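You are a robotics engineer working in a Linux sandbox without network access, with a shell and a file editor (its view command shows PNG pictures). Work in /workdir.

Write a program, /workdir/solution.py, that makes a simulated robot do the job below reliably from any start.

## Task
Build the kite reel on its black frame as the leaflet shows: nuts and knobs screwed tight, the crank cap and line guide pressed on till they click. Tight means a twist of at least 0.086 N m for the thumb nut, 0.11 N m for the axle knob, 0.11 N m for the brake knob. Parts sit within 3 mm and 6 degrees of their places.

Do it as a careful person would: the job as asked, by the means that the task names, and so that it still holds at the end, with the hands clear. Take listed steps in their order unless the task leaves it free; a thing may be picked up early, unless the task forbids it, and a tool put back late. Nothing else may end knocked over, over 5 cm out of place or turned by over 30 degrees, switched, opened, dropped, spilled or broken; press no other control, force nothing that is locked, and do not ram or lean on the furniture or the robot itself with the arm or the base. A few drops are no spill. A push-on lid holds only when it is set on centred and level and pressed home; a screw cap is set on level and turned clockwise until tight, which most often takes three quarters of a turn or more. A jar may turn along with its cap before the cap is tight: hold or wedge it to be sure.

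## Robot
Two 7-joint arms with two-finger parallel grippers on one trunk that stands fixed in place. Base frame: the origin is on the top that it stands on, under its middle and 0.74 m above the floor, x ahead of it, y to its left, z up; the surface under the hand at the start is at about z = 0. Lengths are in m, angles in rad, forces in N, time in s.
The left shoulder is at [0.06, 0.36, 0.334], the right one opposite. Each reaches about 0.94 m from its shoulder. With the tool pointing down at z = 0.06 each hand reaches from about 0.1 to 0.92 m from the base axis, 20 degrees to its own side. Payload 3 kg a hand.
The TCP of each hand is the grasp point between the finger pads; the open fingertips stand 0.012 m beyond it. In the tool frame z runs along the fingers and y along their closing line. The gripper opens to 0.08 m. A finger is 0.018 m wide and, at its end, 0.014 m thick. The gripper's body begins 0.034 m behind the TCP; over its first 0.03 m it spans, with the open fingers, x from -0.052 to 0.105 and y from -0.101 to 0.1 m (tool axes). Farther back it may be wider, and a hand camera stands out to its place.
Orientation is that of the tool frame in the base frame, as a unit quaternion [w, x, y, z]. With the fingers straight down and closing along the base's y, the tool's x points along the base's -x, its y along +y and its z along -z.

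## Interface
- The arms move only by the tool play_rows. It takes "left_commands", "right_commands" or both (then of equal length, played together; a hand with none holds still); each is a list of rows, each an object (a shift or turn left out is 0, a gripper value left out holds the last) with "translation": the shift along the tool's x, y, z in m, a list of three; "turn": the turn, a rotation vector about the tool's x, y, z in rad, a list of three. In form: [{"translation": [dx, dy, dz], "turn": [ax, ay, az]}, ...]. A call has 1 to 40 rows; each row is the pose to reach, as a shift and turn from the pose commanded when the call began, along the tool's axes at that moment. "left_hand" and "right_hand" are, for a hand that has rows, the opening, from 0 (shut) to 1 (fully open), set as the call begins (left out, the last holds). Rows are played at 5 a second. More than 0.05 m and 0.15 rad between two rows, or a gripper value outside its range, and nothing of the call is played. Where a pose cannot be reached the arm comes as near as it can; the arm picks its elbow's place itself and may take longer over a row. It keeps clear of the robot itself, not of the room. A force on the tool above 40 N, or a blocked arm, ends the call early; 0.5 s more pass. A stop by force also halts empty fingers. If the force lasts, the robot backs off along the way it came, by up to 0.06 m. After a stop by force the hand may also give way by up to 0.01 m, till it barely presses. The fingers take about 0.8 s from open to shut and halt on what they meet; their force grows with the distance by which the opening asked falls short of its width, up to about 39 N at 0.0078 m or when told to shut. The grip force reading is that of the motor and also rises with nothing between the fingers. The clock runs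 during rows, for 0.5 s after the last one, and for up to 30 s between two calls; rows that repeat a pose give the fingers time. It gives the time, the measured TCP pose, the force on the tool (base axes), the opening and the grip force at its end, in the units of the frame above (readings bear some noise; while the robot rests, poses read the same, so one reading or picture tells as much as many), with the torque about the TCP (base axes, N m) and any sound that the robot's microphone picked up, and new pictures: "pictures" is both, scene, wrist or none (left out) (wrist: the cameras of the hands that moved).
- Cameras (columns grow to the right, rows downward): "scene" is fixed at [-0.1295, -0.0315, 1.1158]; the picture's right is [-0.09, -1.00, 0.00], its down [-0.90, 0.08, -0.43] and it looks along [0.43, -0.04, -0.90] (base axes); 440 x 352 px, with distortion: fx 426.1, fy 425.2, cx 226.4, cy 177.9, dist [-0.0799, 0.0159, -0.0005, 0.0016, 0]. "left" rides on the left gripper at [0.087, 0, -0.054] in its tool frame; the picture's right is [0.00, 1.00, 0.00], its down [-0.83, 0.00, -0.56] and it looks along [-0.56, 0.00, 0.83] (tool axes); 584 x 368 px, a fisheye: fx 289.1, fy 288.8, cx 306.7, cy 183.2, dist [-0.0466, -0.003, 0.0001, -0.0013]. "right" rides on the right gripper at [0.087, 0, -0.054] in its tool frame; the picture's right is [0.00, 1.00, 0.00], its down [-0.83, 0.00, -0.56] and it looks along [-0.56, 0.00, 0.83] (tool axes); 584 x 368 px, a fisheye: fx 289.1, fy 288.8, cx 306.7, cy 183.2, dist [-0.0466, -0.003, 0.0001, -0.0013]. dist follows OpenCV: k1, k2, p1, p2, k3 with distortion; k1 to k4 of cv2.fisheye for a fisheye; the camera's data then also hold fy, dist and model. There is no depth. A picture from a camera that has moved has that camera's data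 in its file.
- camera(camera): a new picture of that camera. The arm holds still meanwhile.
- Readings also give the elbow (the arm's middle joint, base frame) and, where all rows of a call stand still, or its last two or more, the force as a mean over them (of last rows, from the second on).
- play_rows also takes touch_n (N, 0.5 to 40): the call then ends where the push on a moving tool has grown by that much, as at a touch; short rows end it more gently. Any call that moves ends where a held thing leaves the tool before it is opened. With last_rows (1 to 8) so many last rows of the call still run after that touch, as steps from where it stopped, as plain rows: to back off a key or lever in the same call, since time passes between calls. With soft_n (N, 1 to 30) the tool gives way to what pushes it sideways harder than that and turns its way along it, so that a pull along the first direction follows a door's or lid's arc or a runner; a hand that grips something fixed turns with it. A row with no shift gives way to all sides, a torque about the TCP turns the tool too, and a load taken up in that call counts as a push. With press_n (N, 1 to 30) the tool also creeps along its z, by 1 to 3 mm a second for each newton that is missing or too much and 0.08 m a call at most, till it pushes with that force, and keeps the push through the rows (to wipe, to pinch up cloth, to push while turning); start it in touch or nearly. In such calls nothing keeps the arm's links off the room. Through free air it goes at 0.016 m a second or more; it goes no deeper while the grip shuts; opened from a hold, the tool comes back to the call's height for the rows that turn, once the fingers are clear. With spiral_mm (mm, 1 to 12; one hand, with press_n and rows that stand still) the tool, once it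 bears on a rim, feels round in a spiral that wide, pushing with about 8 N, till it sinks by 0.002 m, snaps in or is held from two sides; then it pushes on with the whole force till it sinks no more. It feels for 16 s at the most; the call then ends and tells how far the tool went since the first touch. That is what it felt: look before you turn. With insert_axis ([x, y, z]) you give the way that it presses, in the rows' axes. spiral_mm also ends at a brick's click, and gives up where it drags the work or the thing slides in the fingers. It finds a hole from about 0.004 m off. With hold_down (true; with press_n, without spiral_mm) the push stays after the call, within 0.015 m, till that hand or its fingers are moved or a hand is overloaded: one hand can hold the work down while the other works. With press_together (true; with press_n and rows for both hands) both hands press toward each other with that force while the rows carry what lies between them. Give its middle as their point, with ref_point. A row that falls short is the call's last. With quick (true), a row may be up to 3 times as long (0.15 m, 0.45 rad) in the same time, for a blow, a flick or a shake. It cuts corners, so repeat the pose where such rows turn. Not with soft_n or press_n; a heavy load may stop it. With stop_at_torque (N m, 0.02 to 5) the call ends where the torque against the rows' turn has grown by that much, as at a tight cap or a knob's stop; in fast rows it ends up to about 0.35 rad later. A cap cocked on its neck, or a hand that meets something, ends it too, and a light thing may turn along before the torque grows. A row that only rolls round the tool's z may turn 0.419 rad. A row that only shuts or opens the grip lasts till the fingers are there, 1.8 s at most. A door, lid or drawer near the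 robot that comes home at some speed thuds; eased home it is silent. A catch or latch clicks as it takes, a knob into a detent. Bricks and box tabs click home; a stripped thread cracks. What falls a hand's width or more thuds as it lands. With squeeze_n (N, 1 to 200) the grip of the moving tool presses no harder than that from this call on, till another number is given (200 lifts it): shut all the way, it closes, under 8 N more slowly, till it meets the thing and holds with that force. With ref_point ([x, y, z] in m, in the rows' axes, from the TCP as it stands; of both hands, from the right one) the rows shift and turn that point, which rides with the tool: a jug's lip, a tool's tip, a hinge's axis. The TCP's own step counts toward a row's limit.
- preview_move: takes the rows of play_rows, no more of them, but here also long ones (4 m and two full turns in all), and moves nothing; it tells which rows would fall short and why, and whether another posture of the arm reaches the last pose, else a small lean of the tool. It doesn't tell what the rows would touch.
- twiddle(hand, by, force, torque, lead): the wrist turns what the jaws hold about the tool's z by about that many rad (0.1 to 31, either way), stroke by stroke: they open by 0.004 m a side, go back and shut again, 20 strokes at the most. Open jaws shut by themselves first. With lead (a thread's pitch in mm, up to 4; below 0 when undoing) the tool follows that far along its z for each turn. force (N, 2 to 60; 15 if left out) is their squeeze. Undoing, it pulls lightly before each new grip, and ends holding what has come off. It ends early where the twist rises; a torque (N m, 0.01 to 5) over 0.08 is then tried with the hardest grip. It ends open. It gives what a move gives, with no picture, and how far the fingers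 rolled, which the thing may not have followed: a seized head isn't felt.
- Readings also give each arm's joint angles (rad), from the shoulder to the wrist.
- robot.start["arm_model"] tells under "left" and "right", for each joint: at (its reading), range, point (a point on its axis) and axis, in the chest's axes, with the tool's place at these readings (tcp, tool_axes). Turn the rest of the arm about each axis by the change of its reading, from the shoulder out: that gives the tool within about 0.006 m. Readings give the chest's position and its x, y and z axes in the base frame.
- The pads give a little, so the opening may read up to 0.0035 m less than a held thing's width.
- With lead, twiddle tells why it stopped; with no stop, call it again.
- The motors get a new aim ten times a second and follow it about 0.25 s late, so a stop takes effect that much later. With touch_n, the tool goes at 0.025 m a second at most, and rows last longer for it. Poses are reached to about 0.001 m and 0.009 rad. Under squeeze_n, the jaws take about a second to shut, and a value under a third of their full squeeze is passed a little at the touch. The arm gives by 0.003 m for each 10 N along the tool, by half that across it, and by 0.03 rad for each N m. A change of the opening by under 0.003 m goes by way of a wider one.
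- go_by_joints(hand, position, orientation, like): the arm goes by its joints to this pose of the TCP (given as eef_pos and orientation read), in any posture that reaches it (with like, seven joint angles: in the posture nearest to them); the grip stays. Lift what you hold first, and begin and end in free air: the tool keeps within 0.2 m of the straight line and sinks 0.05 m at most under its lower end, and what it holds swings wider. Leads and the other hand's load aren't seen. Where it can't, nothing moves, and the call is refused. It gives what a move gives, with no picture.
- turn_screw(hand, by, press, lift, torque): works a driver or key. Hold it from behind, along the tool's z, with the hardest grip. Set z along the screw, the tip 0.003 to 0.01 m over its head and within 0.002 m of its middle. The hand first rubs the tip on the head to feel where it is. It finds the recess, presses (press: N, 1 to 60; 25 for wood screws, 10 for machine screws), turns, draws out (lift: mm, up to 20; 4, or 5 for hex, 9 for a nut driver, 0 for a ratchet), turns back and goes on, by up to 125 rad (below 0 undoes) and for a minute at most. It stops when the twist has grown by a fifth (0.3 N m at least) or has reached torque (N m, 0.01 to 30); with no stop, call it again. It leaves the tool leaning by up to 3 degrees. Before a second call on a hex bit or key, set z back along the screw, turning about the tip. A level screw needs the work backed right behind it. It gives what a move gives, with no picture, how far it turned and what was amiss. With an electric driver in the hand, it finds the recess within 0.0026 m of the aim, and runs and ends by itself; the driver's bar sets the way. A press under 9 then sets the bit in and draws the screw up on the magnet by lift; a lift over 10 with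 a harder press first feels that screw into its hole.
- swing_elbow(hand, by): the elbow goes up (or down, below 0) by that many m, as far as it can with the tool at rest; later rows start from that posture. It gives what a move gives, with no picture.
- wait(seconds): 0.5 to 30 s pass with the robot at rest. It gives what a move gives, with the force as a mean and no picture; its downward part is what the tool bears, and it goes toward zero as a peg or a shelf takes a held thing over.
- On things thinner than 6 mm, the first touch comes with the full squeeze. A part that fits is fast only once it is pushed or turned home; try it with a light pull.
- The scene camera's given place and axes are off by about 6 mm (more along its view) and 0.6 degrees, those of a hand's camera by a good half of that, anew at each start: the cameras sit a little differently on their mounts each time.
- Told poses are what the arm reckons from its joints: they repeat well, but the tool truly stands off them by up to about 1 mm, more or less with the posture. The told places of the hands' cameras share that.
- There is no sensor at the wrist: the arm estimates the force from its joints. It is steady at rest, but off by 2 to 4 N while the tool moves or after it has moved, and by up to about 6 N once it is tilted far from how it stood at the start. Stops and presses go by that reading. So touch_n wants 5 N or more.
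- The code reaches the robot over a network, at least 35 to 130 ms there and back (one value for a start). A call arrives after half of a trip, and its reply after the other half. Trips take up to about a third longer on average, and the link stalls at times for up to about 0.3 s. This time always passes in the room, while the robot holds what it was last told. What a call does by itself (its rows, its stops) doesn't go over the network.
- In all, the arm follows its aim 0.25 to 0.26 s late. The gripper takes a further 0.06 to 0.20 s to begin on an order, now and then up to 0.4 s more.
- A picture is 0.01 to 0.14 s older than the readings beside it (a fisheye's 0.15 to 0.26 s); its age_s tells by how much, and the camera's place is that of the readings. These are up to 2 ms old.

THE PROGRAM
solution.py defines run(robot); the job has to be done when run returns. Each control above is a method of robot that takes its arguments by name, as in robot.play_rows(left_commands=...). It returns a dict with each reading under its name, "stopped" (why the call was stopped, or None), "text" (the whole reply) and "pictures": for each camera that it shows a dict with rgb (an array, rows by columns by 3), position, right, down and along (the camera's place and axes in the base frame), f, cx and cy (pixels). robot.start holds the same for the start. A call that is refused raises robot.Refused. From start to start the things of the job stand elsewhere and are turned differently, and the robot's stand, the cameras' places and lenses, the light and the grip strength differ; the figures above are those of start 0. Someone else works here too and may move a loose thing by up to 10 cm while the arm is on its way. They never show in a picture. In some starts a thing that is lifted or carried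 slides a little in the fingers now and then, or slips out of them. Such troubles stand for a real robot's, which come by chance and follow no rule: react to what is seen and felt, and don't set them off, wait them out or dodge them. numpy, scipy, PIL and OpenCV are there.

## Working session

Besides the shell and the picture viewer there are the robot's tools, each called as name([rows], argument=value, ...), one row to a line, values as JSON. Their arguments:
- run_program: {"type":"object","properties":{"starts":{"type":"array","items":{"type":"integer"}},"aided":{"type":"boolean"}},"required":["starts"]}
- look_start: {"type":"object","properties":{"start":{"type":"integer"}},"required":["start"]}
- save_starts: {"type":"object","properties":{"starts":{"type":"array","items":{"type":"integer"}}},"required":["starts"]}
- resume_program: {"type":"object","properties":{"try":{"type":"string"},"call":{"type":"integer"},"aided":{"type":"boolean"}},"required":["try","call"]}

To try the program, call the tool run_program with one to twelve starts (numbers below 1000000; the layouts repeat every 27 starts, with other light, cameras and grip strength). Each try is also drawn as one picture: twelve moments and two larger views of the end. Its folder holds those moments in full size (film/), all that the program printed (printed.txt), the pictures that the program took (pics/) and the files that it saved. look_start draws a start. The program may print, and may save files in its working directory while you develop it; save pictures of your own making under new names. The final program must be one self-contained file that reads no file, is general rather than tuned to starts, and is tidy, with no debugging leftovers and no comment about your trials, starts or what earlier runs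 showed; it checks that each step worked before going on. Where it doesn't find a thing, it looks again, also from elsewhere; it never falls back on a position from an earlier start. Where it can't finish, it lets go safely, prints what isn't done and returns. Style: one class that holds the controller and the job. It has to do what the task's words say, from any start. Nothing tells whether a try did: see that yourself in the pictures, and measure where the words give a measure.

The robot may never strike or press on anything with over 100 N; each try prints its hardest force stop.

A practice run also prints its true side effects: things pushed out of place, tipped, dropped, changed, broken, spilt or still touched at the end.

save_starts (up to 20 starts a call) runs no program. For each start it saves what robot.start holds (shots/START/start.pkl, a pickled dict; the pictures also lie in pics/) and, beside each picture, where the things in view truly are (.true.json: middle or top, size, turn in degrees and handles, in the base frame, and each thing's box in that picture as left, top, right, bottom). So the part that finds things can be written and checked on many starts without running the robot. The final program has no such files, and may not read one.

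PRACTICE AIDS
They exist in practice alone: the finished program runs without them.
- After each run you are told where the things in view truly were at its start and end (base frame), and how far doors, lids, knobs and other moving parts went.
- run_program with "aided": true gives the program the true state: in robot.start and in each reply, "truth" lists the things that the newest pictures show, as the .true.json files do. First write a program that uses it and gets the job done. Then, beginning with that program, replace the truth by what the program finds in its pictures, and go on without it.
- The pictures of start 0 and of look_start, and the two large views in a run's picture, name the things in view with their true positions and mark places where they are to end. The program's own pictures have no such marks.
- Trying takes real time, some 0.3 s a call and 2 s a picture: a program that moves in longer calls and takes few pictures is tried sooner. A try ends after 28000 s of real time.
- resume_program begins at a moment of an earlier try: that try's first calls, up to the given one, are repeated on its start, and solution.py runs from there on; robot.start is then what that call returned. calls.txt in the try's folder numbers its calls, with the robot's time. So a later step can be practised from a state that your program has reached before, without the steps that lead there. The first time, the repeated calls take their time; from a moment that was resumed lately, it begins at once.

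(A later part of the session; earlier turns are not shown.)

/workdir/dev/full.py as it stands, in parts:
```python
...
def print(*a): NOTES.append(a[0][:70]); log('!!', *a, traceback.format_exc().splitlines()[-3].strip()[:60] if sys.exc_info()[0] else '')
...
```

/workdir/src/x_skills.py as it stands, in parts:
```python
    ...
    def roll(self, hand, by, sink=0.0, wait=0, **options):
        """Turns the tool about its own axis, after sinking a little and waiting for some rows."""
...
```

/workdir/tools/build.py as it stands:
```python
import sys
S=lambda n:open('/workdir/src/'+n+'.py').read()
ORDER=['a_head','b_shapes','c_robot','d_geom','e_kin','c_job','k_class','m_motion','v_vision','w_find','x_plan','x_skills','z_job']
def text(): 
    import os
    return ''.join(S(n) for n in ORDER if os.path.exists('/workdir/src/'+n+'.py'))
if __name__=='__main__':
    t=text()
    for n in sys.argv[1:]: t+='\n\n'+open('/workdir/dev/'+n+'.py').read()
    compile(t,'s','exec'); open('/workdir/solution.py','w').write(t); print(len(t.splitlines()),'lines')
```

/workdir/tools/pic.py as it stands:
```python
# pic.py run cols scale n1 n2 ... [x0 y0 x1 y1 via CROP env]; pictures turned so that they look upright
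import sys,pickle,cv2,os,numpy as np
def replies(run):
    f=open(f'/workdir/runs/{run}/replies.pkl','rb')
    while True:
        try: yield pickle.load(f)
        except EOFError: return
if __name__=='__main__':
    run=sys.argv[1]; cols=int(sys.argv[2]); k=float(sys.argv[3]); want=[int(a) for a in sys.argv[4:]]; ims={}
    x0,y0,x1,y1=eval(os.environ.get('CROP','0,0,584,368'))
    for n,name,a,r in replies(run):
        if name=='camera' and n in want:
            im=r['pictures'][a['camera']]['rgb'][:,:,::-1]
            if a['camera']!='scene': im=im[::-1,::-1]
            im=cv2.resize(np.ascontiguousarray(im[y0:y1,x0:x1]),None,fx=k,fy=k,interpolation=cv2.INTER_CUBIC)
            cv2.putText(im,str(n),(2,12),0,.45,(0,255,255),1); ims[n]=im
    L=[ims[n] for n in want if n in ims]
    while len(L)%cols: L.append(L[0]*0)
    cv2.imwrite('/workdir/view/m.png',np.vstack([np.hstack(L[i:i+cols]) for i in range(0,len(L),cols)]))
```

```bash
cd /workdir && grep -n "twists\|fitted axle\|^!!" runs/040_start156/log.txt | cut -c1-260 | head -60; for r in 87 99 90 155 145; do echo $r; grep  "twists" runs/040_start$r/log.txt | cut -c1-220; done
```

```text
66:!! Trying again: the bearing slipped out of the fingers. File "solution.py", line 509, in after_move
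124:!! Trying again: the crank flange slipped out of the fingers. File "solution.py", line 509, in after_move
150:!! Trying again: the bearing slipped out of the fingers. File "solution.py", line 509, in after_move
195:!! Trying again: the thumb nut slipped out of the fingers. File "solution.py", line 509, in after_move
221:  twists [0.01, 0.04, -0.06, -0.01, 0.04, -0.07, 0.01, 0.0, 0.01, 0.01, -0.03, 0.01, 0.09, 0.02, 0.01, -0.04, -0.05, -0.01, 0.01, 0.03, -0.01, 0.03, 0.02, 0.01, -0.01, 0.09, 0.21, 0.13, 0.17, 0.26, 0.14] #1104 t1586 r1402
245:  twists [-0.05, 0.0, 0.01, 0.0, -0.02, 0.03, -0.1, 0.01, 0.0, 0.03, 0.01, -0.02, 0.05, 0.03, 0.01, 0.04, 0.06, 0.1, 0.07, 0.02, 0.0, -0.01, 0.02, 0.01, 0.0, 0.03, 0.09, 0.09, 0.08, 0.07, 0.12, -0.01, 0.08, 0.17, 0.11, 0.22] #1293 t1855 r1694
269:  twists [-0.01, -0.04, 0.04, -0.05, 0.01, 0.01, 0.05, -0.01, -0.01, -0.01, -0.01, 0.0, -0.01, -0.01, 0.01, -0.03, -0.01, -0.03, -0.01, 0.04, -0.01, 0.01, 0.0, 0.01, -0.01, 0.02, 0.19, 0.16, 0.13, 0.1, 0.08] #1483 t2123 r2025
292:  fitted axle knob [333.71  39.67  83.77] ([0.335, 0.04, 0.094], [0.084, 0.104], 106.0, 0) #1547 t2204 r2113
294:  twists [0.01, 0.02, -0.04, -0.02, 0.03, 0.01, -0.01, 0.0, -0.03, -0.02, 0.05, 0.0, 0.03, 0.05, 0.02, -0.03, -0.02, -0.01, 0.06, 0.02, -0.02, -0.03, -0.03, -0.02, 0.05, -0.01, -0.04, -0.07, 0.06, 0.01, 0.04, 0.03, 0.03, 0.07, 0.02, 0.05, 0.03, 0.08, -0.08
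295:!! Trying again: the axle knob does not get tight. File "solution.py", line 1624, in screw_tight
298:  fitted axle knob [333.69  38.18  79.07] ([0.335, 0.039, 0.088], [0.078, 0.098], 113.0, 0) #1693 t2453 r2406
300:  twists [0.04, -0.03, 0.11, 0.1, -0.03, 0.0, -0.05, -0.02, 0.12, -0.02, -0.01, 0.06, -0.01, -0.04, 0.12, -0.06, 0.01, 0.14, 0.03, -0.02, 0.07, -0.04, 0.0, 0.16, -0.12, 0.08, 0.02, 0.05, 0.02, 0.02] #1794 t2603 r2613
301:!! Trying again: the axle knob does not get tight. File "solution.py", line 1624, in screw_tight
304:  fitted axle knob [333.87  38.33  79.28] ([0.335, 0.04, 0.088], [0.078, 0.098], 113.0, 0) #1806 t2613 r2621
306:  twists [0.01, 0.03, 0.1, 0.02, 0.02, -0.01, -0.04, -0.03, -0.01, -0.09, 0.05, -0.01, 0.06, 0.0, -0.05, 0.07, 0.01, 0.0, 0.02, -0.02, 0.06, -0.01, 0.15, -0.12, -0.09, 0.03, -0.02, -0.08, -0.04, -0.04] #1907 t2762 r2812
307:!! Trying again: the axle knob does not get tight. File "solution.py", line 1624, in screw_tight
310:  fitted axle knob [334.04  38.1   79.09] ([0.335, 0.04, 0.088], [0.078, 0.098], 113.0, 0) #1919 t2772 r2820
312:  twists [0.18, 0.0, 0.02, -0.01, 0.06, 0.17, 0.06, -0.1, -0.01, 0.04, 0.01, -0.01, -0.01, -0.07, 0.06, -0.01, 0.01, 0.04, -0.05, 0.02, 0.0, 0.03, -0.06, -0.01, 0.0, -0.02, 0.01, -0.01, -0.06, -0.03] #2014 t2918 r3001
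313:!! Trying again: the axle knob does not get tight. File "solution.py", line 1624, in screw_tight
316:  fitted axle knob [334.14  39.19  77.96] ([0.335, 0.039, 0.088], [0.078, 0.098], 113.0, 0) #2026 t2928 r3009
319:  twists [0.01, 0.02, 0.03, -0.02, 0.01, -0.02, 0.06, 0.01, -0.01, 0.0, -0.14, 0.02, -0.03, 0.11, 0.0] #2084 t3010 r3120
320:!! Trying again: the right hand was stopped while turning. File "solution.py", line 1582, in roll
323:  fitted axle knob [333.91  38.62  78.11] ([0.335, 0.039, 0.088], [0.078, 0.098], 113.0, 0) #2095 t3020 r3128
325:  twists [-0.03, 0.0, 0.03, -0.02, 0.08, 0.13, 0.03, -0.11, -0.03, 0.04, 0.06, 0.05, -0.02, -0.02, -0.03, 0.05, 0.11, 0.03, -0.04, -0.02, -0.08, -0.02, -0.02, 0.02, -0.01, 0.04, 0.04, -0.02, 0.11, 0.03] #2193 t3169 r3333
326:!! Trying again: the axle knob does not get tight. File "solution.py", line 1624, in screw_tight
329:  fitted axle knob [333.93  38.82  79.12] ([0.335, 0.04, 0.088], [0.078, 0.098], 113.0, 0) #2205 t3179 r3341
331:  twists [-0.01, 0.08, 0.0, 0.14, 0.07, 0.02, -0.01, 0.12, -0.04, 0.06, 0.09, 0.06, -0.13, 0.13, 0.04, 0.1, -0.02, 0.14, 0.05, 0.0, 0.04, 0.03, 0.04, 0.09, 0.06, 0.06, 0.04, -0.06, 0.02, -0.02] #2306 t3328 r3521
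332:!! Trying again: the axle knob does not get tight. File "solution.py", line 1624, in screw_tight
335:  fitted axle knob [333.88  38.39  79.08] ([0.335, 0.04, 0.088], [0.078, 0.098], 113.0, 0) #2318 t3339 r3527
337:  twists [0.0, -0.04, -0.02, 0.01, 0.04, 0.13, 0.03, -0.04, -0.01, -0.02, -0.03, -0.03, -0.09, 0.02, -0.02, 0.06, -0.04, 0.03, 0.11, 0.01, 0.02, 0.03, 0.08, -0.05, 0.02, 0.08, -0.03, 0.07, -0.01, 0.01] #2419 t3486 r3704
338:!! Trying again: the axle knob does not get tight. File "solution.py", line 1624, in screw_tight
341:  fitted axle knob [333.87  38.87  78.41] ([0.335, 0.04, 0.088], [0.078, 0.098], 113.0, 0) #2431 t3497 r3711
343:  twists [-0.02, -0.04, -0.02, -0.02, 0.04, 0.08, -0.03, 0.01, -0.06, 0.05, -0.05, -0.02, 0.04, -0.01, -0.06, 0.0, -0.02, -0.02, -0.05, -0.01, 0.08, 0.04, 0.02, 0.04, 0.09, 0.03, 0.02, 0.09, -0.09, -0.01] #2532 t3645 r3893
344:!! Trying again: the axle knob does not get tight. File "solution.py", line 1624, in screw_tight
347:  fitted axle knob [333.94  38.88  78.27] ([0.335, 0.04, 0.088], [0.078, 0.098], 113.0, 0) #2544 t3655 r3900
349:  twists [0.1, 0.02, 0.13, 0.06, 0.03, -0.08, -0.01, -0.05, -0.02, 0.06, 0.05, 0.0, -0.05, -0.02, -0.06, -0.07, 0.01, -0.06, 0.03, -0.01, -0.01, 0.01, -0.04, -0.04, 0.07, 0.01, -0.05, -0.01, -0.01, -0.02] #2645 t3804 r4082
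350:!! Trying again: the axle knob does not get tight. File "solution.py", line 1624, in screw_tight
351:!! Giving up: dev limit. Not done: axle knob, crank grip, crank cap, brake knob, line guide. if self.n_setbacks > MAX_SETBACKS: self.n_setbacks = -9; rai
87
  twists [0.1, -0.05, 0.06, -0.03, -0.09, -0.02, -0.03, 0.03, -0.05, -0.08, -0.06, 0.01, 0.07, -0.1, -0.07, -0.05, -0.08, 0.02, -0.04, -0.04, -0.09, -0.02, 0.04, -0.06, 0.14, 0.21, 0.12, 0.08, 0.06, 0.0, 0.19, 0.14] #116
  twists [-0.06, 0.03, 0.03, 0.0, 0.05, 0.04, 0.12, -0.02, 0.03, -0.08, 0.0, -0.02, 0.09, 0.02, -0.01, 0.05, 0.01, 0.02, 0.03, -0.09, 0.02, -0.01, -0.01, -0.03, 0.13, 0.08, 0.07, 0.15, 0.1, 0.17, 0.2] #1466 t2179 r2077
  twists [0.01, 0.01, 0.09, 0.02, -0.08, -0.01, 0.13, 0.01, -0.01, -0.07, -0.03, 0.03, -0.09, -0.08, -0.08, -0.03, -0.09, 0.02, 0.05, 0.04, -0.07, 0.04, 0.0, 0.06, -0.05, 0.0, 0.25, 0.11, 0.03, -0.1, 0.17, 0.15] #1654 t2
  twists [0.11, -0.08, 0.0, 0.09, 0.06, 0.06, 0.01, -0.01, -0.05, -0.07, 0.25, 0.03, -0.04, 0.22, 0.05, 0.0, 0.06, 0.14, 0.18, 0.21, 0.19] #1788 t2705 r2701
  twists [0.12, -0.08, 0.02, -0.04, 0.06, 0.13, -0.01, 0.04, -0.05, -0.07, 0.04, 0.15, 0.07, 0.18, 0.24, 0.28] #2090 t3144 r3174
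99
  twists [-0.02, -0.02, 0.01, 0.05, 0.04, 0.03, 0.01, 0.03, -0.02, 0.0, 0.03, 0.01, -0.04, -0.05, -0.06, -0.01, -0.02, 0.03, 0.02, 0.03, 0.08, -0.03, 0.01, 0.0, 0.08, 0.01, 0.09, 0.11, 0.09, 0.03, -0.01, 0.06, 0.01, 0.06
  twists [-0.02, 0.06, 0.02, 0.02, 0.03, 0.0, 0.01, 0.02, 0.06, -0.03, 0.01, 0.06, 0.04, -0.01, -0.08, 0.04, -0.08, 0.06, 0.05, 0.04, 0.07, -0.09, -0.06, -0.04, -0.02, 0.26, 0.16, 0.06, 0.24, 0.13, 0.05] #1158 t1736 r174
  twists [0.0, 0.04, 0.06, -0.03, -0.02, 0.05, 0.03, 0.02, -0.02, -0.03, 0.09, 0.0, 0.07, 0.02, -0.02, -0.09, -0.04, -0.04, 0.0, -0.01, 0.05, -0.07, -0.05, 0.0, 0.05, 0.23, 0.06, 0.18, 0.1, 0.14, 0.19] #1362 t2052 r2109
  twists [-0.07, -0.05, 0.01, 0.0, -0.05, -0.03, -0.03, 0.01, -0.02, -0.01, -0.02, 0.34, 0.21, 0.23, 0.18, 0.15] #1516 t2298 r2353
  twists [0.02, -0.17, 0.09, 0.01, 0.04, -0.03, 0.04, 0.01, 0.07, 0.1, 0.14, 0.36, 0.05, 0.02, 0.28, 0.22] #1823 t2710 r2801
90
  twists [-0.05, 0.03, -0.11, 0.01, 0.14, -0.06, 0.2, 0.03, -0.17, 0.23, -0.03, 0.05, 0.22, -0.03, 0.05, -0.04, -0.04, -0.07, 0.13, 0.07, 0.0, -0.05, -0.07, 0.06, 0.26, -0.04, 0.33, 0.11, -0.02, 0.19, 0.05] #762 t1028 r1
  twists [0.05, -0.06, 0.02, 0.08, 0.01, 0.06, 0.11, 0.03, -0.04, -0.07, 0.05, 0.03, 0.03, 0.08, 0.06, 0.0, 0.02, -0.03, 0.03, 0.01, -0.05, 0.12, -0.01, 0.06, 0.01, 0.14, -0.01, 0.22, 0.15, 0.08, 0.05] #938 t1293 r1387
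  twists [-0.23, -0.03, -0.05, 0.14, -0.17, -0.01, -0.04, -0.08, 0.02, 0.06, -0.25, -0.12, -0.1, -0.14, 0.04, 0.17, -0.02, -0.24, 0.1, -0.01, -0.11, -0.09, -0.07, -0.15, -0.16, -0.06, 0.31, 0.02, 0.11, 0.08, -0.08, 0.19]
  twists [-0.07, -0.06, -0.08, 0.0, -0.01, -0.05, -0.02, 0.04, -0.01, -0.1, 0.26, 0.06, 0.01, 0.11, 0.22, 0.2] #1243 t1758 r1868
  twists [-0.01, -0.14, -0.01, -0.12, 0.04, -0.04, 0.05, -0.04, 0.09, 0.07, -0.02, 0.2, 0.1, 0.06, 0.06, 0.13, 0.38] #1580 t2249 r2381
155
  twists [0.15, 0.0, -0.02, 0.02, 0.01, -0.03, -0.03, 0.01, 0.12, 0.0, 0.01, 0.01, 0.01, 0.0, 0.02, -0.01, -0.03, -0.06, -0.04, 0.08, -0.02, -0.02, -0.08, -0.06, 0.09, 0.04, 0.01, 0.08, 0.06, 0.01, -0.07, 0.03, 0.08, -0.
  twists [-0.07, -0.05, -0.05, -0.01, -0.01, 0.07, 0.0, -0.07, 0.05, 0.0, 0.01, -0.02, 0.03, 0.01, 0.0, 0.01, 0.0, -0.03, 0.05, 0.0, 0.0, -0.02, 0.06, 0.03, 0.04, 0.16, 0.09, 0.06, 0.02, -0.01, 0.1, 0.13, 0.21, 0.01, 0.2
  twists [-0.08, 0.02, -0.02, -0.06, 0.02, 0.03, -0.04, 0.02, 0.01, -0.02, 0.01, 0.04, 0.04, -0.01, 0.0, -0.02, 0.05, 0.03, 0.0, 0.04, 0.0, 0.02, 0.03, -0.05, -0.06, 0.12, 0.19, 0.12, 0.13, 0.04, 0.16] #1165 t1735 r1979
  twists [0.01, -0.09, -0.04, 0.02, 0.02, -0.01, -0.04, 0.04, -0.07, -0.04, 0.27, 0.16, -0.05, 0.15, 0.13, 0.14, 0.16, 0.09, 0.11] #1302 t1951 r2204
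  twists [0.18, -0.14, 0.08, -0.13, 0.01, -0.01, -0.04, -0.02, -0.1, 0.01, 0.02, 0.26, 0.18, 0.27, 0.24, 0.14] #1690 t2491 r2757
145
  twists [0.07, 0.03, -0.02, 0.0, 0.08, -0.11, -0.09, -0.08, 0.03, -0.06, -0.07, -0.08, 0.23, -0.07, -0.13, -0.08, 0.09, -0.1, 0.1, -0.03, -0.19, -0.07, -0.12, -0.08, 0.18, 0.18, 0.24, 0.08, 0.28, 0.11, 0.26] #823 t1169 
  twists [0.04, 0.04, -0.03, 0.04, 0.08, -0.01, 0.03, -0.05, -0.02, 0.0, -0.08, 0.06, 0.03, 0.06, -0.05, 0.01, -0.01, -0.11, -0.03, -0.02, 0.0, 0.07, -0.07, 0.03, 0.1, 0.2, 0.02, 0.16, 0.24, 0.06, 0.2] #993 t1443 r1512
  twists [0.21, -0.04, 0.06, 0.01, -0.02, -0.1, -0.02, 0.0, -0.06, 0.01, 0.0, -0.12, 0.04, -0.02, -0.01, 0.17, -0.14, 0.04, -0.11, -0.01, -0.01, 0.05, -0.06, 0.03, 0.08, 0.04, -0.04, -0.03, 0.09, 0.05, 0.02, 0.08, 0.31, 
  twists [-0.04, -0.09, -0.04, 0.02, 0.08, 0.0, -0.08, 0.03, 0.05, -0.1, 0.21, 0.11, -0.13, 0.09, 0.07, 0.06, 0.03, 0.13, 0.08, 0.21, -0.02, 0.16, 0.01, 0.0, 0.27, -0.04, 0.04, 0.06, 0.04, 0.05, -0.01, 0.01, 0.22, 0.41, 
  twists [0.01, 0.17, -0.07, -0.01, -0.14, -0.13, 0.08, 0.12, -0.08, -0.1, 0.0, 0.2, 0.04, 0.05, -0.15, 0.19, 0.1, 0.09, 0.22, 0.16, 0.07] #1936 t2915 r3119
```

```bash
cd /workdir/tools && cat off.py | head -30; cat > _b.py <<'E'
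import numpy as np, pickle
from off import replies
from scipy.spatial.transform import Rotation as R
np.set_printoptions(precision=3,suppress=True,linewidth=200)
import sys
rs=replies(sys.argv[1])
a,b=int(sys.argv[2]),int(sys.argv[3]); h=sys.argv[4]
for n,name,k,r in rs:
    if a<=n<=b and isinstance(r,dict) and h+'_eef_pos' in r:
        ax=R.from_quat(np.roll(r[h+'_orientation'],-1)).as_matrix()
        print(n,name[:5],k.get('squeeze_n'),np.array(r[h+'_eef_pos'])*1000,round(np.degrees(np.arctan2(ax[1,0],ax[0,0])),1),'w',r[h+'_grip_width'],'ff',r[h+'_finger_force'],'F',r[h+'_ft_force'],'T',r[h+'_ft_torque'],'q7',r[h+'_joint angles'][6])
print(r[h+'_joint angles'])
E
OMP_NUM_THREADS=1 python3 _b.py 040_start156 1548 1625 right | cut -c1-200; ls ../runs/040_start156 | head -30
```

```text
# offline: rebuild views from a run's replies with the current sources
import sys,pickle,cv2,numpy as np
sys.path.insert(0,'/workdir/tools')
import build
from pic import replies
np.set_printoptions(precision=2,suppress=True,linewidth=170)
exec(compile(build.text(),'sol','exec'))
def load(run,want=None):
    b=None; V={}
    for n,name,a,r in replies(run):
        if r=='refused': continue
        if name=='start':
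            st=r if 'arm_model' in r else dict(r,arm_model=pickle.load(open('/workdir/shots/0/start.pkl','rb'))['arm_model'])
            b=ReelBuilder(SimpleNamespace(start=st))
            if n: b.wood={h:np.array([.29,-.45,4.8],np.float32) for h in SIDE}
        if 'left_eef_pos' in r: b.reading=r
        if name=='camera' and a['camera']!='scene' and (want is None or want(n) or a['camera'] not in b.wood):
            V[n]=b.make_view(a['camera'],r['pictures'][a['camera']]); V[n].truth=r.get('truth'); V[n].n=n
    return b,V
def draw(b,v,solids,pose,cover=(),k=3,size=None,past_load=True,dots=True):
    P,T=b.outline(v,solids,pose,cover,past_load); uv=b.project(v,pose[:3]+P@pose_axes(pose).T)
    im=cv2.resize(np.clip(v.image,0,255).astype(np.uint8)[:,:,::-1],None,fx=k,fy=k,interpolation=cv2.INTER_CUBIC)
    q=((uv+.5)*k-.5).round().astype(int)
    if dots:
        for x,y in q: im[y:y+1+(k>3),x:x+1+(k>3)]=(0,255,0)
    if size:
        c=(q.min(0)+q.max(0))/2 if len(q) else np.array([292,184])*k
        im=cv2.getRectSubPix(im,size,tuple(map(float,np.round(c))))
    return im[::-1,::-1].copy()
def sheet(L,cols,f='/workdir/view/m.png'):
1548 play_ None [333.5  40.7 131.3] -89.8 w 0.0376 ff 0.0 F [-0.6, -1.5, 0.8] T [-0.08, 0.1, 0.17] q7 -0.565
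1549 play_ None [332.2  39.9 131.2] -89.8 w 0.0376 ff 0.1 F [-0.1, -1.1, 0.5] T [-0.1, 0.17, 0.14] q7 -0.565
1550 play_ None [332.1  39.2 119.3] -89.8 w 0.0376 ff 0.1 F [-0.5, -1.9, 0.6] T [0.04, 0.13, 0.15] q7 -0.559
1551 play_ None [332.8  39.7 121.1] -89.9 w 0.0376 ff 0.2 F [-0.8, -1.1, -0.4] T [0.01, 0.16, 0.08] q7 -0.567
1552 play_ None [334.1  39.7 122.3] -89.8 w 0.0376 ff 0.1 F [-0.8, -1.3, -0.4] T [0.03, 0.1, 0.06] q7 -0.585
1553 play_ None [334.1  39.6 122.1] -89.9 w 0.0376 ff 0.0 F [-0.7, -1.2, -0.7] T [0.03, 0.11, 0.06] q7 -0.569
1554 play_ None [334.1  39.7 123. ] -89.9 w 0.0376 ff 0.1 F [-0.7, -1.1, -0.9] T [0.01, 0.12, 0.03] q7 -0.571
1555 play_ None [333.2  39.7 122.9] -89.9 w 0.0376 ff 0.2 F [-0.7, -1.3, -0.8] T [0.05, 0.14, 0.06] q7 -0.567
1556 play_ None [333.3  39.8 122.9] -89.8 w 0.0376 ff 0.0 F [-0.8, -1.2, -0.6] T [0.05, 0.15, 0.01] q7 -0.583
1557 play_ None [334.4  39.6 122.9] -89.8 w 0.0376 ff 0.1 F [-0.9, -1.2, -0.6] T [-0.01, 0.15, 0.06] q7 -0.585
1558 play_ None [334.1  39.4 102.7] -89.8 w 0.0376 ff 0.1 F [-1.0, -1.8, 0.8] T [-0.01, 0.13, 0.13] q7 -0.574
1559 play_ None [333.4  40.  103. ] 13.6 w 0.0376 ff 0.1 F [-0.1, -1.8, 0.2] T [-0.06, 0.19, 0.11] q7 -2.255
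1560 play_ 24.0 [334.2  39.1 102.3] 166.4 w 0.0292 ff 22.3 F [0.2, -1.5, 1.7] T [0.21, 0.09, 0.03] q7 1.131
1561 play_ None [333.9  39.1 102.1] 167.0 w 0.0382 ff 0.1 F [-1.0, -1.3, 0.9] T [0.04, 0.14, 0.02] q7 1.122
1562 play_ None [334.   39.8 102.5] 13.6 w 0.0382 ff 0.0 F [-0.5, -2.7, 0.3] T [0.11, 0.14, 0.02] q7 -2.26
1563 play_ 24.0 [333.7  39.3 102. ] 166.9 w 0.0291 ff 22.5 F [0.7, -2.1, 0.5] T [0.22, 0.15, 0.04] q7 1.121
1564 play_ None [333.8  39.2 101.6] 166.8 w 0.0381 ff 0.0 F [-0.8, -2.2, 0.4] T [0.16, 0.14, 0.02] q7 1.122
1565 play_ None [334.3  39.3 101.6] 13.4 w 0.0381 ff 0.2 F [0.4, -1.8, 0.0] T [0.12, 0.25, 0.1] q7 -2.248
1566 play_ 24.0 [334.   39.4 100.4] 166.6 w 0.0286 ff 21.8 F [0.7, -2.1, -0.4] T [0.3, 0.14, -0.05] q7 1.127
1567 play_ None [334.   39.5 100.4] 166.7 w 0.0376 ff 0.0 F [-0.1, -2.1, -0.4] T [-0.03, 0.18, -0.01] q7 1.134
1568 play_ None [333.8  39.6 101.1] 13.4 w 0.0376 ff 0.1 F [0.4, -2.0, -0.1] T [0.06, 0.32, 0.12] q7 -2.258
1569 play_ 24.0 [333.9  39.3 100.6] 166.7 w 0.0286 ff 21.6 F [1.4, -2.4, 1.3] T [0.09, 0.09, -0.05] q7 1.121
1570 play_ None [333.5  39.4 100.4] 166.8 w 0.0376 ff 0.0 F [-0.2, -2.1, 0.6] T [0.06, 0.23, -0.03] q7 1.126
1571 play_ None [333.9  39.5 100.4] 13.7 w 0.0376 ff 0.1 F [0.1, -2.1, 0.9] T [0.14, 0.28, -0.01] q7 -2.25
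1572 play_ 24.0 [334.5  39.3  99.8] 166.6 w 0.0287 ff 22.2 F [1.9, -2.6, 0.6] T [0.09, 0.11, -0.01] q7 1.11
1573 play_ None [334.3  39.3  99.8] 166.7 w 0.0377 ff 0.0 F [-0.3, -1.6, 0.6] T [0.01, 0.19, -0.04] q7 1.11
1574 play_ None [333.7  39.5  99.7] 13.3 w 0.0377 ff 0.1 F [-0.7, -2.8, -0.2] T [0.17, 0.18, 0.07] q7 -2.248
1575 play_ 24.0 [334.3  39.2  99. ] 166.8 w 0.0289 ff 21.5 F [1.9, -3.2, 0.7] T [0.18, 0.11, 0.03] q7 1.114
1576 play_ None [333.9  39.2  99. ] 166.9 w 0.0379 ff 0.0 F [0.3, -2.4, 0.7] T [0.07, 0.28, 0.02] q7 1.112
1577 play_ None [333.7  39.5  98.9] 13.3 w 0.0379 ff 0.2 F [0.6, -2.1, -0.4] T [0.03, 0.29, 0.0] q7 -2.243
1578 play_ 24.0 [334.2  39.3  98.7] 166.9 w 0.0292 ff 22.1 F [1.2, -2.7, -0.4] T [0.2, 0.02, -0.01] q7 1.108
1579 play_ None [333.9  39.5  98.7] 167.0 w 0.0381 ff 0.0 F [-0.2, -1.4, -0.5] T [-0.01, 0.21, 0.0] q7 1.107
1580 play_ None [333.2  39.5  98.1] 13.6 w 0.0381 ff 0.0 F [0.6, -1.8, 0.6] T [0.05, 0.31, -0.01] q7 -2.244
1581 play_ 24.0 [333.9  39.3  97.8] 166.8 w 0.0292 ff 21.8 F [0.5, -2.3, -0.4] T [0.12, 0.0, 0.05] q7 1.105
1582 play_ None [333.6  39.5  97.7] 166.9 w 0.0382 ff 0.1 F [-1.2, -2.1, -0.2] T [0.01, 0.03, 0.05] q7 1.11
1583 play_ None [334.2  39.   97.2] 13.4 w 0.0382 ff 0.1 F [-0.8, -2.1, 0.0] T [0.01, 0.12, 0.11] q7 -2.253
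1584 play_ 24.0 [334.4  39.3  97.2] 166.6 w 0.0292 ff 22.3 F [1.3, -1.9, 0.0] T [-0.04, 0.27, -0.01] q7 1.107
1585 play_ None [333.4  39.5  97.2] 166.7 w 0.0382 ff 0.2 F [0.4, -1.7, -0.3] T [0.09, 0.27, 0.02] q7 1.108
1586 play_ None [333.8  39.3  97.7] 13.4 w 0.0382 ff 0.1 F [-1.4, -1.8, 0.4] T [0.05, 0.07, 0.1] q7 -2.244
1587 play_ 24.0 [334.3  39.2  96.9] 166.7 w 0.0291 ff 22.3 F [0.8, -1.4, 0.1] T [0.14, 0.22, 0.02] q7 1.103
1588 play_ None [333.4  39.5  97. ] 166.7 w 0.0381 ff 0.0 F [0.2, -1.0, 0.3] T [-0.02, 0.31, 0.04] q7 1.103
1589 play_ None [333.9  38.9  96.3] 7.3 w 0.0381 ff 0.0 F [-0.8, -1.8, 1.0] T [0.06, 0.11, 0.07] q7 -2.15
1590 play_ 24.0 [333.9  39.5  96.6] 172.5 w 0.0292 ff 21.8 F [-0.3, -0.8, -0.7] T [0.22, 0.14, 0.11] q7 1.005
1591 play_ None [333.9  39.5  96.6] 172.7 w 0.0382 ff 0.0 F [0.1, -1.7, -0.7] T [0.14, 0.13, 0.06] q7 1.005
1592 play_ None [333.8  39.7  96.4] -69.6 w 0.0382 ff 0.0 F [-0.1, -1.9, -0.6] T [0.07, 0.11, 0.13] q7 -0.906
1593 play_ 24.0 [334.   39.1  96.7] -110.4 w 0.0287 ff 22.1 F [0.7, -2.7, 0.0] T [0.08, 0.16, 0.04] q7 -0.239
1594 play_ None [333.9  39.1  96.6] -110.4 w 0.0376 ff 0.0 F [-0.4, -3.0, -0.4] T [0.11, 0.21, 0.04] q7 -0.243
1595 play_ None [333.4  39.6  96.7] -69.6 w 0.0376 ff 0.1 F [0.1, -2.0, -0.2] T [-0.05, 0.11, 0.04] q7 -0.887
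1596 play_ 24.0 [334.2  39.1  96.8] -110.2 w 0.0287 ff 22.0 F [1.8, -2.9, 0.8] T [0.13, -0.04, 0.15] q7 -0.258
1597 play_ None [334.1  39.2  96.8] -110.2 w 0.0376 ff 0.1 F [0.0, -2.5, 0.8] T [0.03, 0.08, 0.12] q7 -0.251
1598 play_ None [334.1  39.2  96.8] -69.8 w 0.0376 ff 0.2 F [-0.4, -2.2, -0.3] T [-0.01, 0.14, 0.09] q7 -0.89
1599 play_ 24.0 [333.9  39.5  96.8] -110.1 w 0.0287 ff 21.7 F [1.4, -1.7, -1.0] T [0.01, -0.06, 0.12] q7 -0.246
1600 play_ None [333.9  39.5  96.7] -110.1 w 0.0376 ff 0.2 F [-0.4, -1.1, -0.8] T [-0.01, 0.08, 0.07] q7 -0.246
1601 play_ None [334.1  39.5  96.8] -69.6 w 0.0376 ff 0.1 F [-0.4, -2.4, -0.4] T [0.13, 0.12, 0.11] q7 -0.913
1602 play_ 24.0 [333.9  39.   96.8] -110.1 w 0.0287 ff 21.9 F [1.1, -2.9, 0.1] T [0.15, 0.18, -0.01] q7 -0.244
1603 play_ None [334.   39.   96.7] -110.0 w 0.0376 ff 0.0 F [0.3, -2.7, -0.5] T [0.13, 0.22, -0.03] q7 -0.248
1604 play_ None [333.5  39.   96.6] -69.9 w 0.0376 ff 0.0 F [0.0, -2.8, 0.5] T [0.17, 0.15, 0.04] q7 -0.897
1605 play_ 24.0 [334.1  39.7  96.7] -110.4 w 0.0287 ff 22.0 F [1.1, -1.7, 1.0] T [0.0, 0.22, 0.06] q7 -0.234
1606 play_ None [334.   39.7  96.7] -110.2 w 0.0376 ff 0.0 F [-0.2, -0.6, 0.8] T [-0.07, 0.24, 0.09] q7 -0.236
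1607 play_ None [334.   39.6  96.7] -69.8 w 0.0376 ff 0.0 F [1.1, -2.7, 0.2] T [0.03, 0.29, 0.01] q7 -0.915
1608 play_ 25.0 [333.6  39.3  96.8] -110.4 w 0.0287 ff 21.8 F [2.1, -1.4, -0.7] T [0.07, 0.14, -0.04] q7 -0.236
1609 play_ None [334.   39.3  96.7] -110.4 w 0.0376 ff 0.1 F [-0.1, -2.2, -0.2] T [0.08, 0.18, -0.02] q7 -0.241
1610 play_ None [333.5  39.4  97. ] -69.6 w 0.0376 ff 0.2 F [1.0, -1.7, -0.9] T [0.17, 0.35, -0.03] q7 -0.897
1611 play_ 26.0 [333.8  39.1  97.1] -110.1 w 0.0287 ff 21.8 F [1.1, -0.9, 0.6] T [0.03, 0.3, 0.14] q7 -0.232
1612 play_ None [333.8  39.   97.1] -110.1 w 0.0376 ff 0.1 F [-0.1, -2.3, 0.6] T [0.05, 0.26, 0.15] q7 -0.234
1613 play_ None [333.7  39.2  96.5] -69.8 w 0.0376 ff 0.1 F [-0.2, -1.1, -0.6] T [-0.03, 0.08, 0.17] q7 -0.901
1614 play_ 27.0 [334.1  39.4  96.5] -110.1 w 0.0286 ff 21.9 F [0.9, -2.2, -0.6] T [0.07, 0.29, 0.11] q7 -0.25
1615 play_ None [334.1  39.4  96.5] -110.1 w 0.0376 ff 0.1 F [0.0, -2.3, -0.4] T [0.07, 0.26, 0.05] q7 -0.248
1616 play_ None [333.6  39.9  96.5] -69.8 w 0.0376 ff 0.0 F [-0.1, -2.7, 0.6] T [0.07, 0.18, 0.01] q7 -0.888
1617 play_ 28.0 [333.8  39.4  96.6] -110.2 w 0.0287 ff 22.4 F [1.0, -2.9, 0.6] T [0.02, 0.19, 0.07] q7 -0.244
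1618 play_ None [333.6  39.5  96.5] -110.2 w 0.0376 ff 0.1 F [0.0, -1.8, 0.2] T [0.04, 0.22, 0.05] q7 -0.246
1619 play_ None [333.8  39.6  96.5] -69.6 w 0.0376 ff 0.0 F [-0.7, -2.5, -0.3] T [0.09, 0.11, 0.15] q7 -0.904
1620 play_ 29.0 [333.6  39.3  96.8] -110.1 w 0.0287 ff 22.0 F [1.0, -3.1, -0.6] T [0.26, -0.03, 0.07] q7 -0.232
1621 play_ None [333.7  39.3  96.8] -110.1 w 0.0376 ff 0.1 F [-1.1, -3.3, -0.5] T [0.24, 0.02, 0.09] q7 -0.25
1622 play_ None [333.8  39.2  96.8] -69.6 w 0.0376 ff 0.1 F [0.1, -2.3, -0.2] T [0.14, 0.29, -0.08] q7 -0.911
1623 play_ 30.0 [334.   39.6  96.8] -110.1 w 0.0287 ff 21.8 F [0.9, -2.9, -0.5] T [0.09, 0.17, 0.07] q7 -0.243
1624 play_ None [333.9  39.6  96.8] -110.0 w 0.0376 ff 0.1 F [-0.9, -2.5, -1.1] T [0.07, 0.24, 0.1] q7 -0.246
1625 play_ None [333.6  40.   96.8] -69.9 w 0.0376 ff 0.0 F [-1.0, -2.3, -0.7] T [0.15, 0.0, -0.1] q7 -0.894
[-1.105, -0.3, 0.003, 2.201, 0.0, 1.241, -0.304]
calls.txt
film
film.png
log.txt
pics
printed.txt
replies.pkl
solution.py
state0.pkl
state1.pkl
state2.pkl
state3.pkl
state4.pkl
state5.pkl
state6.pkl
state7.pkl
state8.pkl
state9.pkl
```

```bash
cd /workdir/tools && cat > _c.py <<'E'
import numpy as np, pickle, sys, glob, collections
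from pic import replies
for run in sys.argv[1:]:
    D=collections.defaultdict(list); prev=None
    for n,name,k,r in replies(run):
        if not isinstance(r,dict) or 'left_eef_pos' not in r: continue
        for h in('left','right'):
            if k.get('squeeze_n') and h+'_commands' in k and r[h+'_grip_width']>.004:
                D[h,k['squeeze_n']].append(r[h+'_finger_force'])
    print(run,{(h[0],int(s)):round(float(np.median(v)),1) for (h,s),v in sorted(D.items())})
E
OMP_NUM_THREADS=1 python3 _c.py 040_start156 040_start87 040_start155 040_start145 040_start90 040_start99; grep -n "pick thumb\|pick axle" ../runs/040_start156/log.txt | cut -c1-120
```

```text
040_start156 {('l', 20): 22.0, ('l', 21): 21.5, ('l', 22): 21.9, ('l', 23): 22.0, ('l', 24): 21.9, ('l', 25): 21.8, ('l', 200): 22.4, ('r', 20): 22.0, ('r', 24): 22.0, ('r', 25): 21.8, ('r', 26): 22.0, ('r', 27): 21.9, ('r', 28): 21.9, ('r', 29): 22.0, ('r', 30): 21.9, ('r', 200): 22.0}
040_start87 {('l', 20): 17.5, ('l', 21): 20.9, ('l', 25): 22.9, ('l', 28): 24.6, ('l', 200): 35.8, ('r', 10): 10.8, ('r', 24): 21.1, ('r', 25): 18.3, ('r', 26): 21.6, ('r', 27): 25.5, ('r', 28): 25.3, ('r', 29): 28.9, ('r', 200): 35.9}
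040_start155 {('l', 10): 7.9, ('l', 20): 16.0, ('l', 21): 18.6, ('l', 22): 21.1, ('l', 23): 20.8, ('l', 24): 22.3, ('l', 25): 26.9, ('l', 26): 26.8, ('l', 27): 26.5, ('l', 200): 27.0, ('r', 25): 27.4, ('r', 28): 27.1, ('r', 200): 27.0}
040_start145 {('l', 15): 13.1, ('l', 20): 18.1, ('l', 21): 21.1, ('l', 22): 21.8, ('l', 23): 24.2, ('l', 24): 22.0, ('l', 25): 23.1, ('l', 26): 22.6, ('l', 27): 23.6, ('l', 28): 23.7, ('l', 29): 22.4, ('l', 30): 26.9, ('l', 31): 28.9, ('l', 32): 28.6, ('l', 33): 29.4, ('l', 200): 39.0, ('r', 10): 7.5, ('r', 20): 17.8, ('r', 200): 38.8}
040_start90 {('l', 20): 18.0, ('l', 24): 23.1, ('l', 28): 23.1, ('l', 29): 22.9, ('l', 200): 23.1, ('r', 10): 8.3, ('r', 20): 17.9, ('r', 21): 23.7, ('r', 25): 23.1, ('r', 200): 22.9}
040_start99 {('l', 20): 17.2, ('l', 28): 25.9, ('l', 200): 44.8, ('r', 10): 8.1, ('r', 20): 17.2, ('r', 21): 19.0, ('r', 22): 20.4, ('r', 23): 20.2, ('r', 24): 21.3, ('r', 25): 21.9, ('r', 26): 26.2, ('r', 200): 45.1}
4: pick axle knob [277.66 -39.9    0.     0.  ] right yaw -165 lean 0.0 open 0.037 #115 t174 r227
189: pick thumb nut [ 423.31 -142.76   -0.      0.  ] left yaw 0 lean 0.0 open 0.033 #834 t1168 r1006
208: pick thumb nut [ 267.53 -212.14    0.     -0.05] left yaw -15 lean 0.0 open 0.033 #965 t1368 r1137
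232: pick thumb nut [ 422.54 -141.68    0.     -0.04] left yaw 0 lean 0.0 open 0.033 #1131 t1613 r1421
256: pick thumb nut [ 586.79 -274.96    0.     -0.06] right yaw 0 lean 0.0 open 0.033 #1324 t1892 r1715
278: pick axle knob [179.29   0.22   0.     0.  ] right yaw 45 lean 0.0 open 0.044 #1505 t2143 r2040
```

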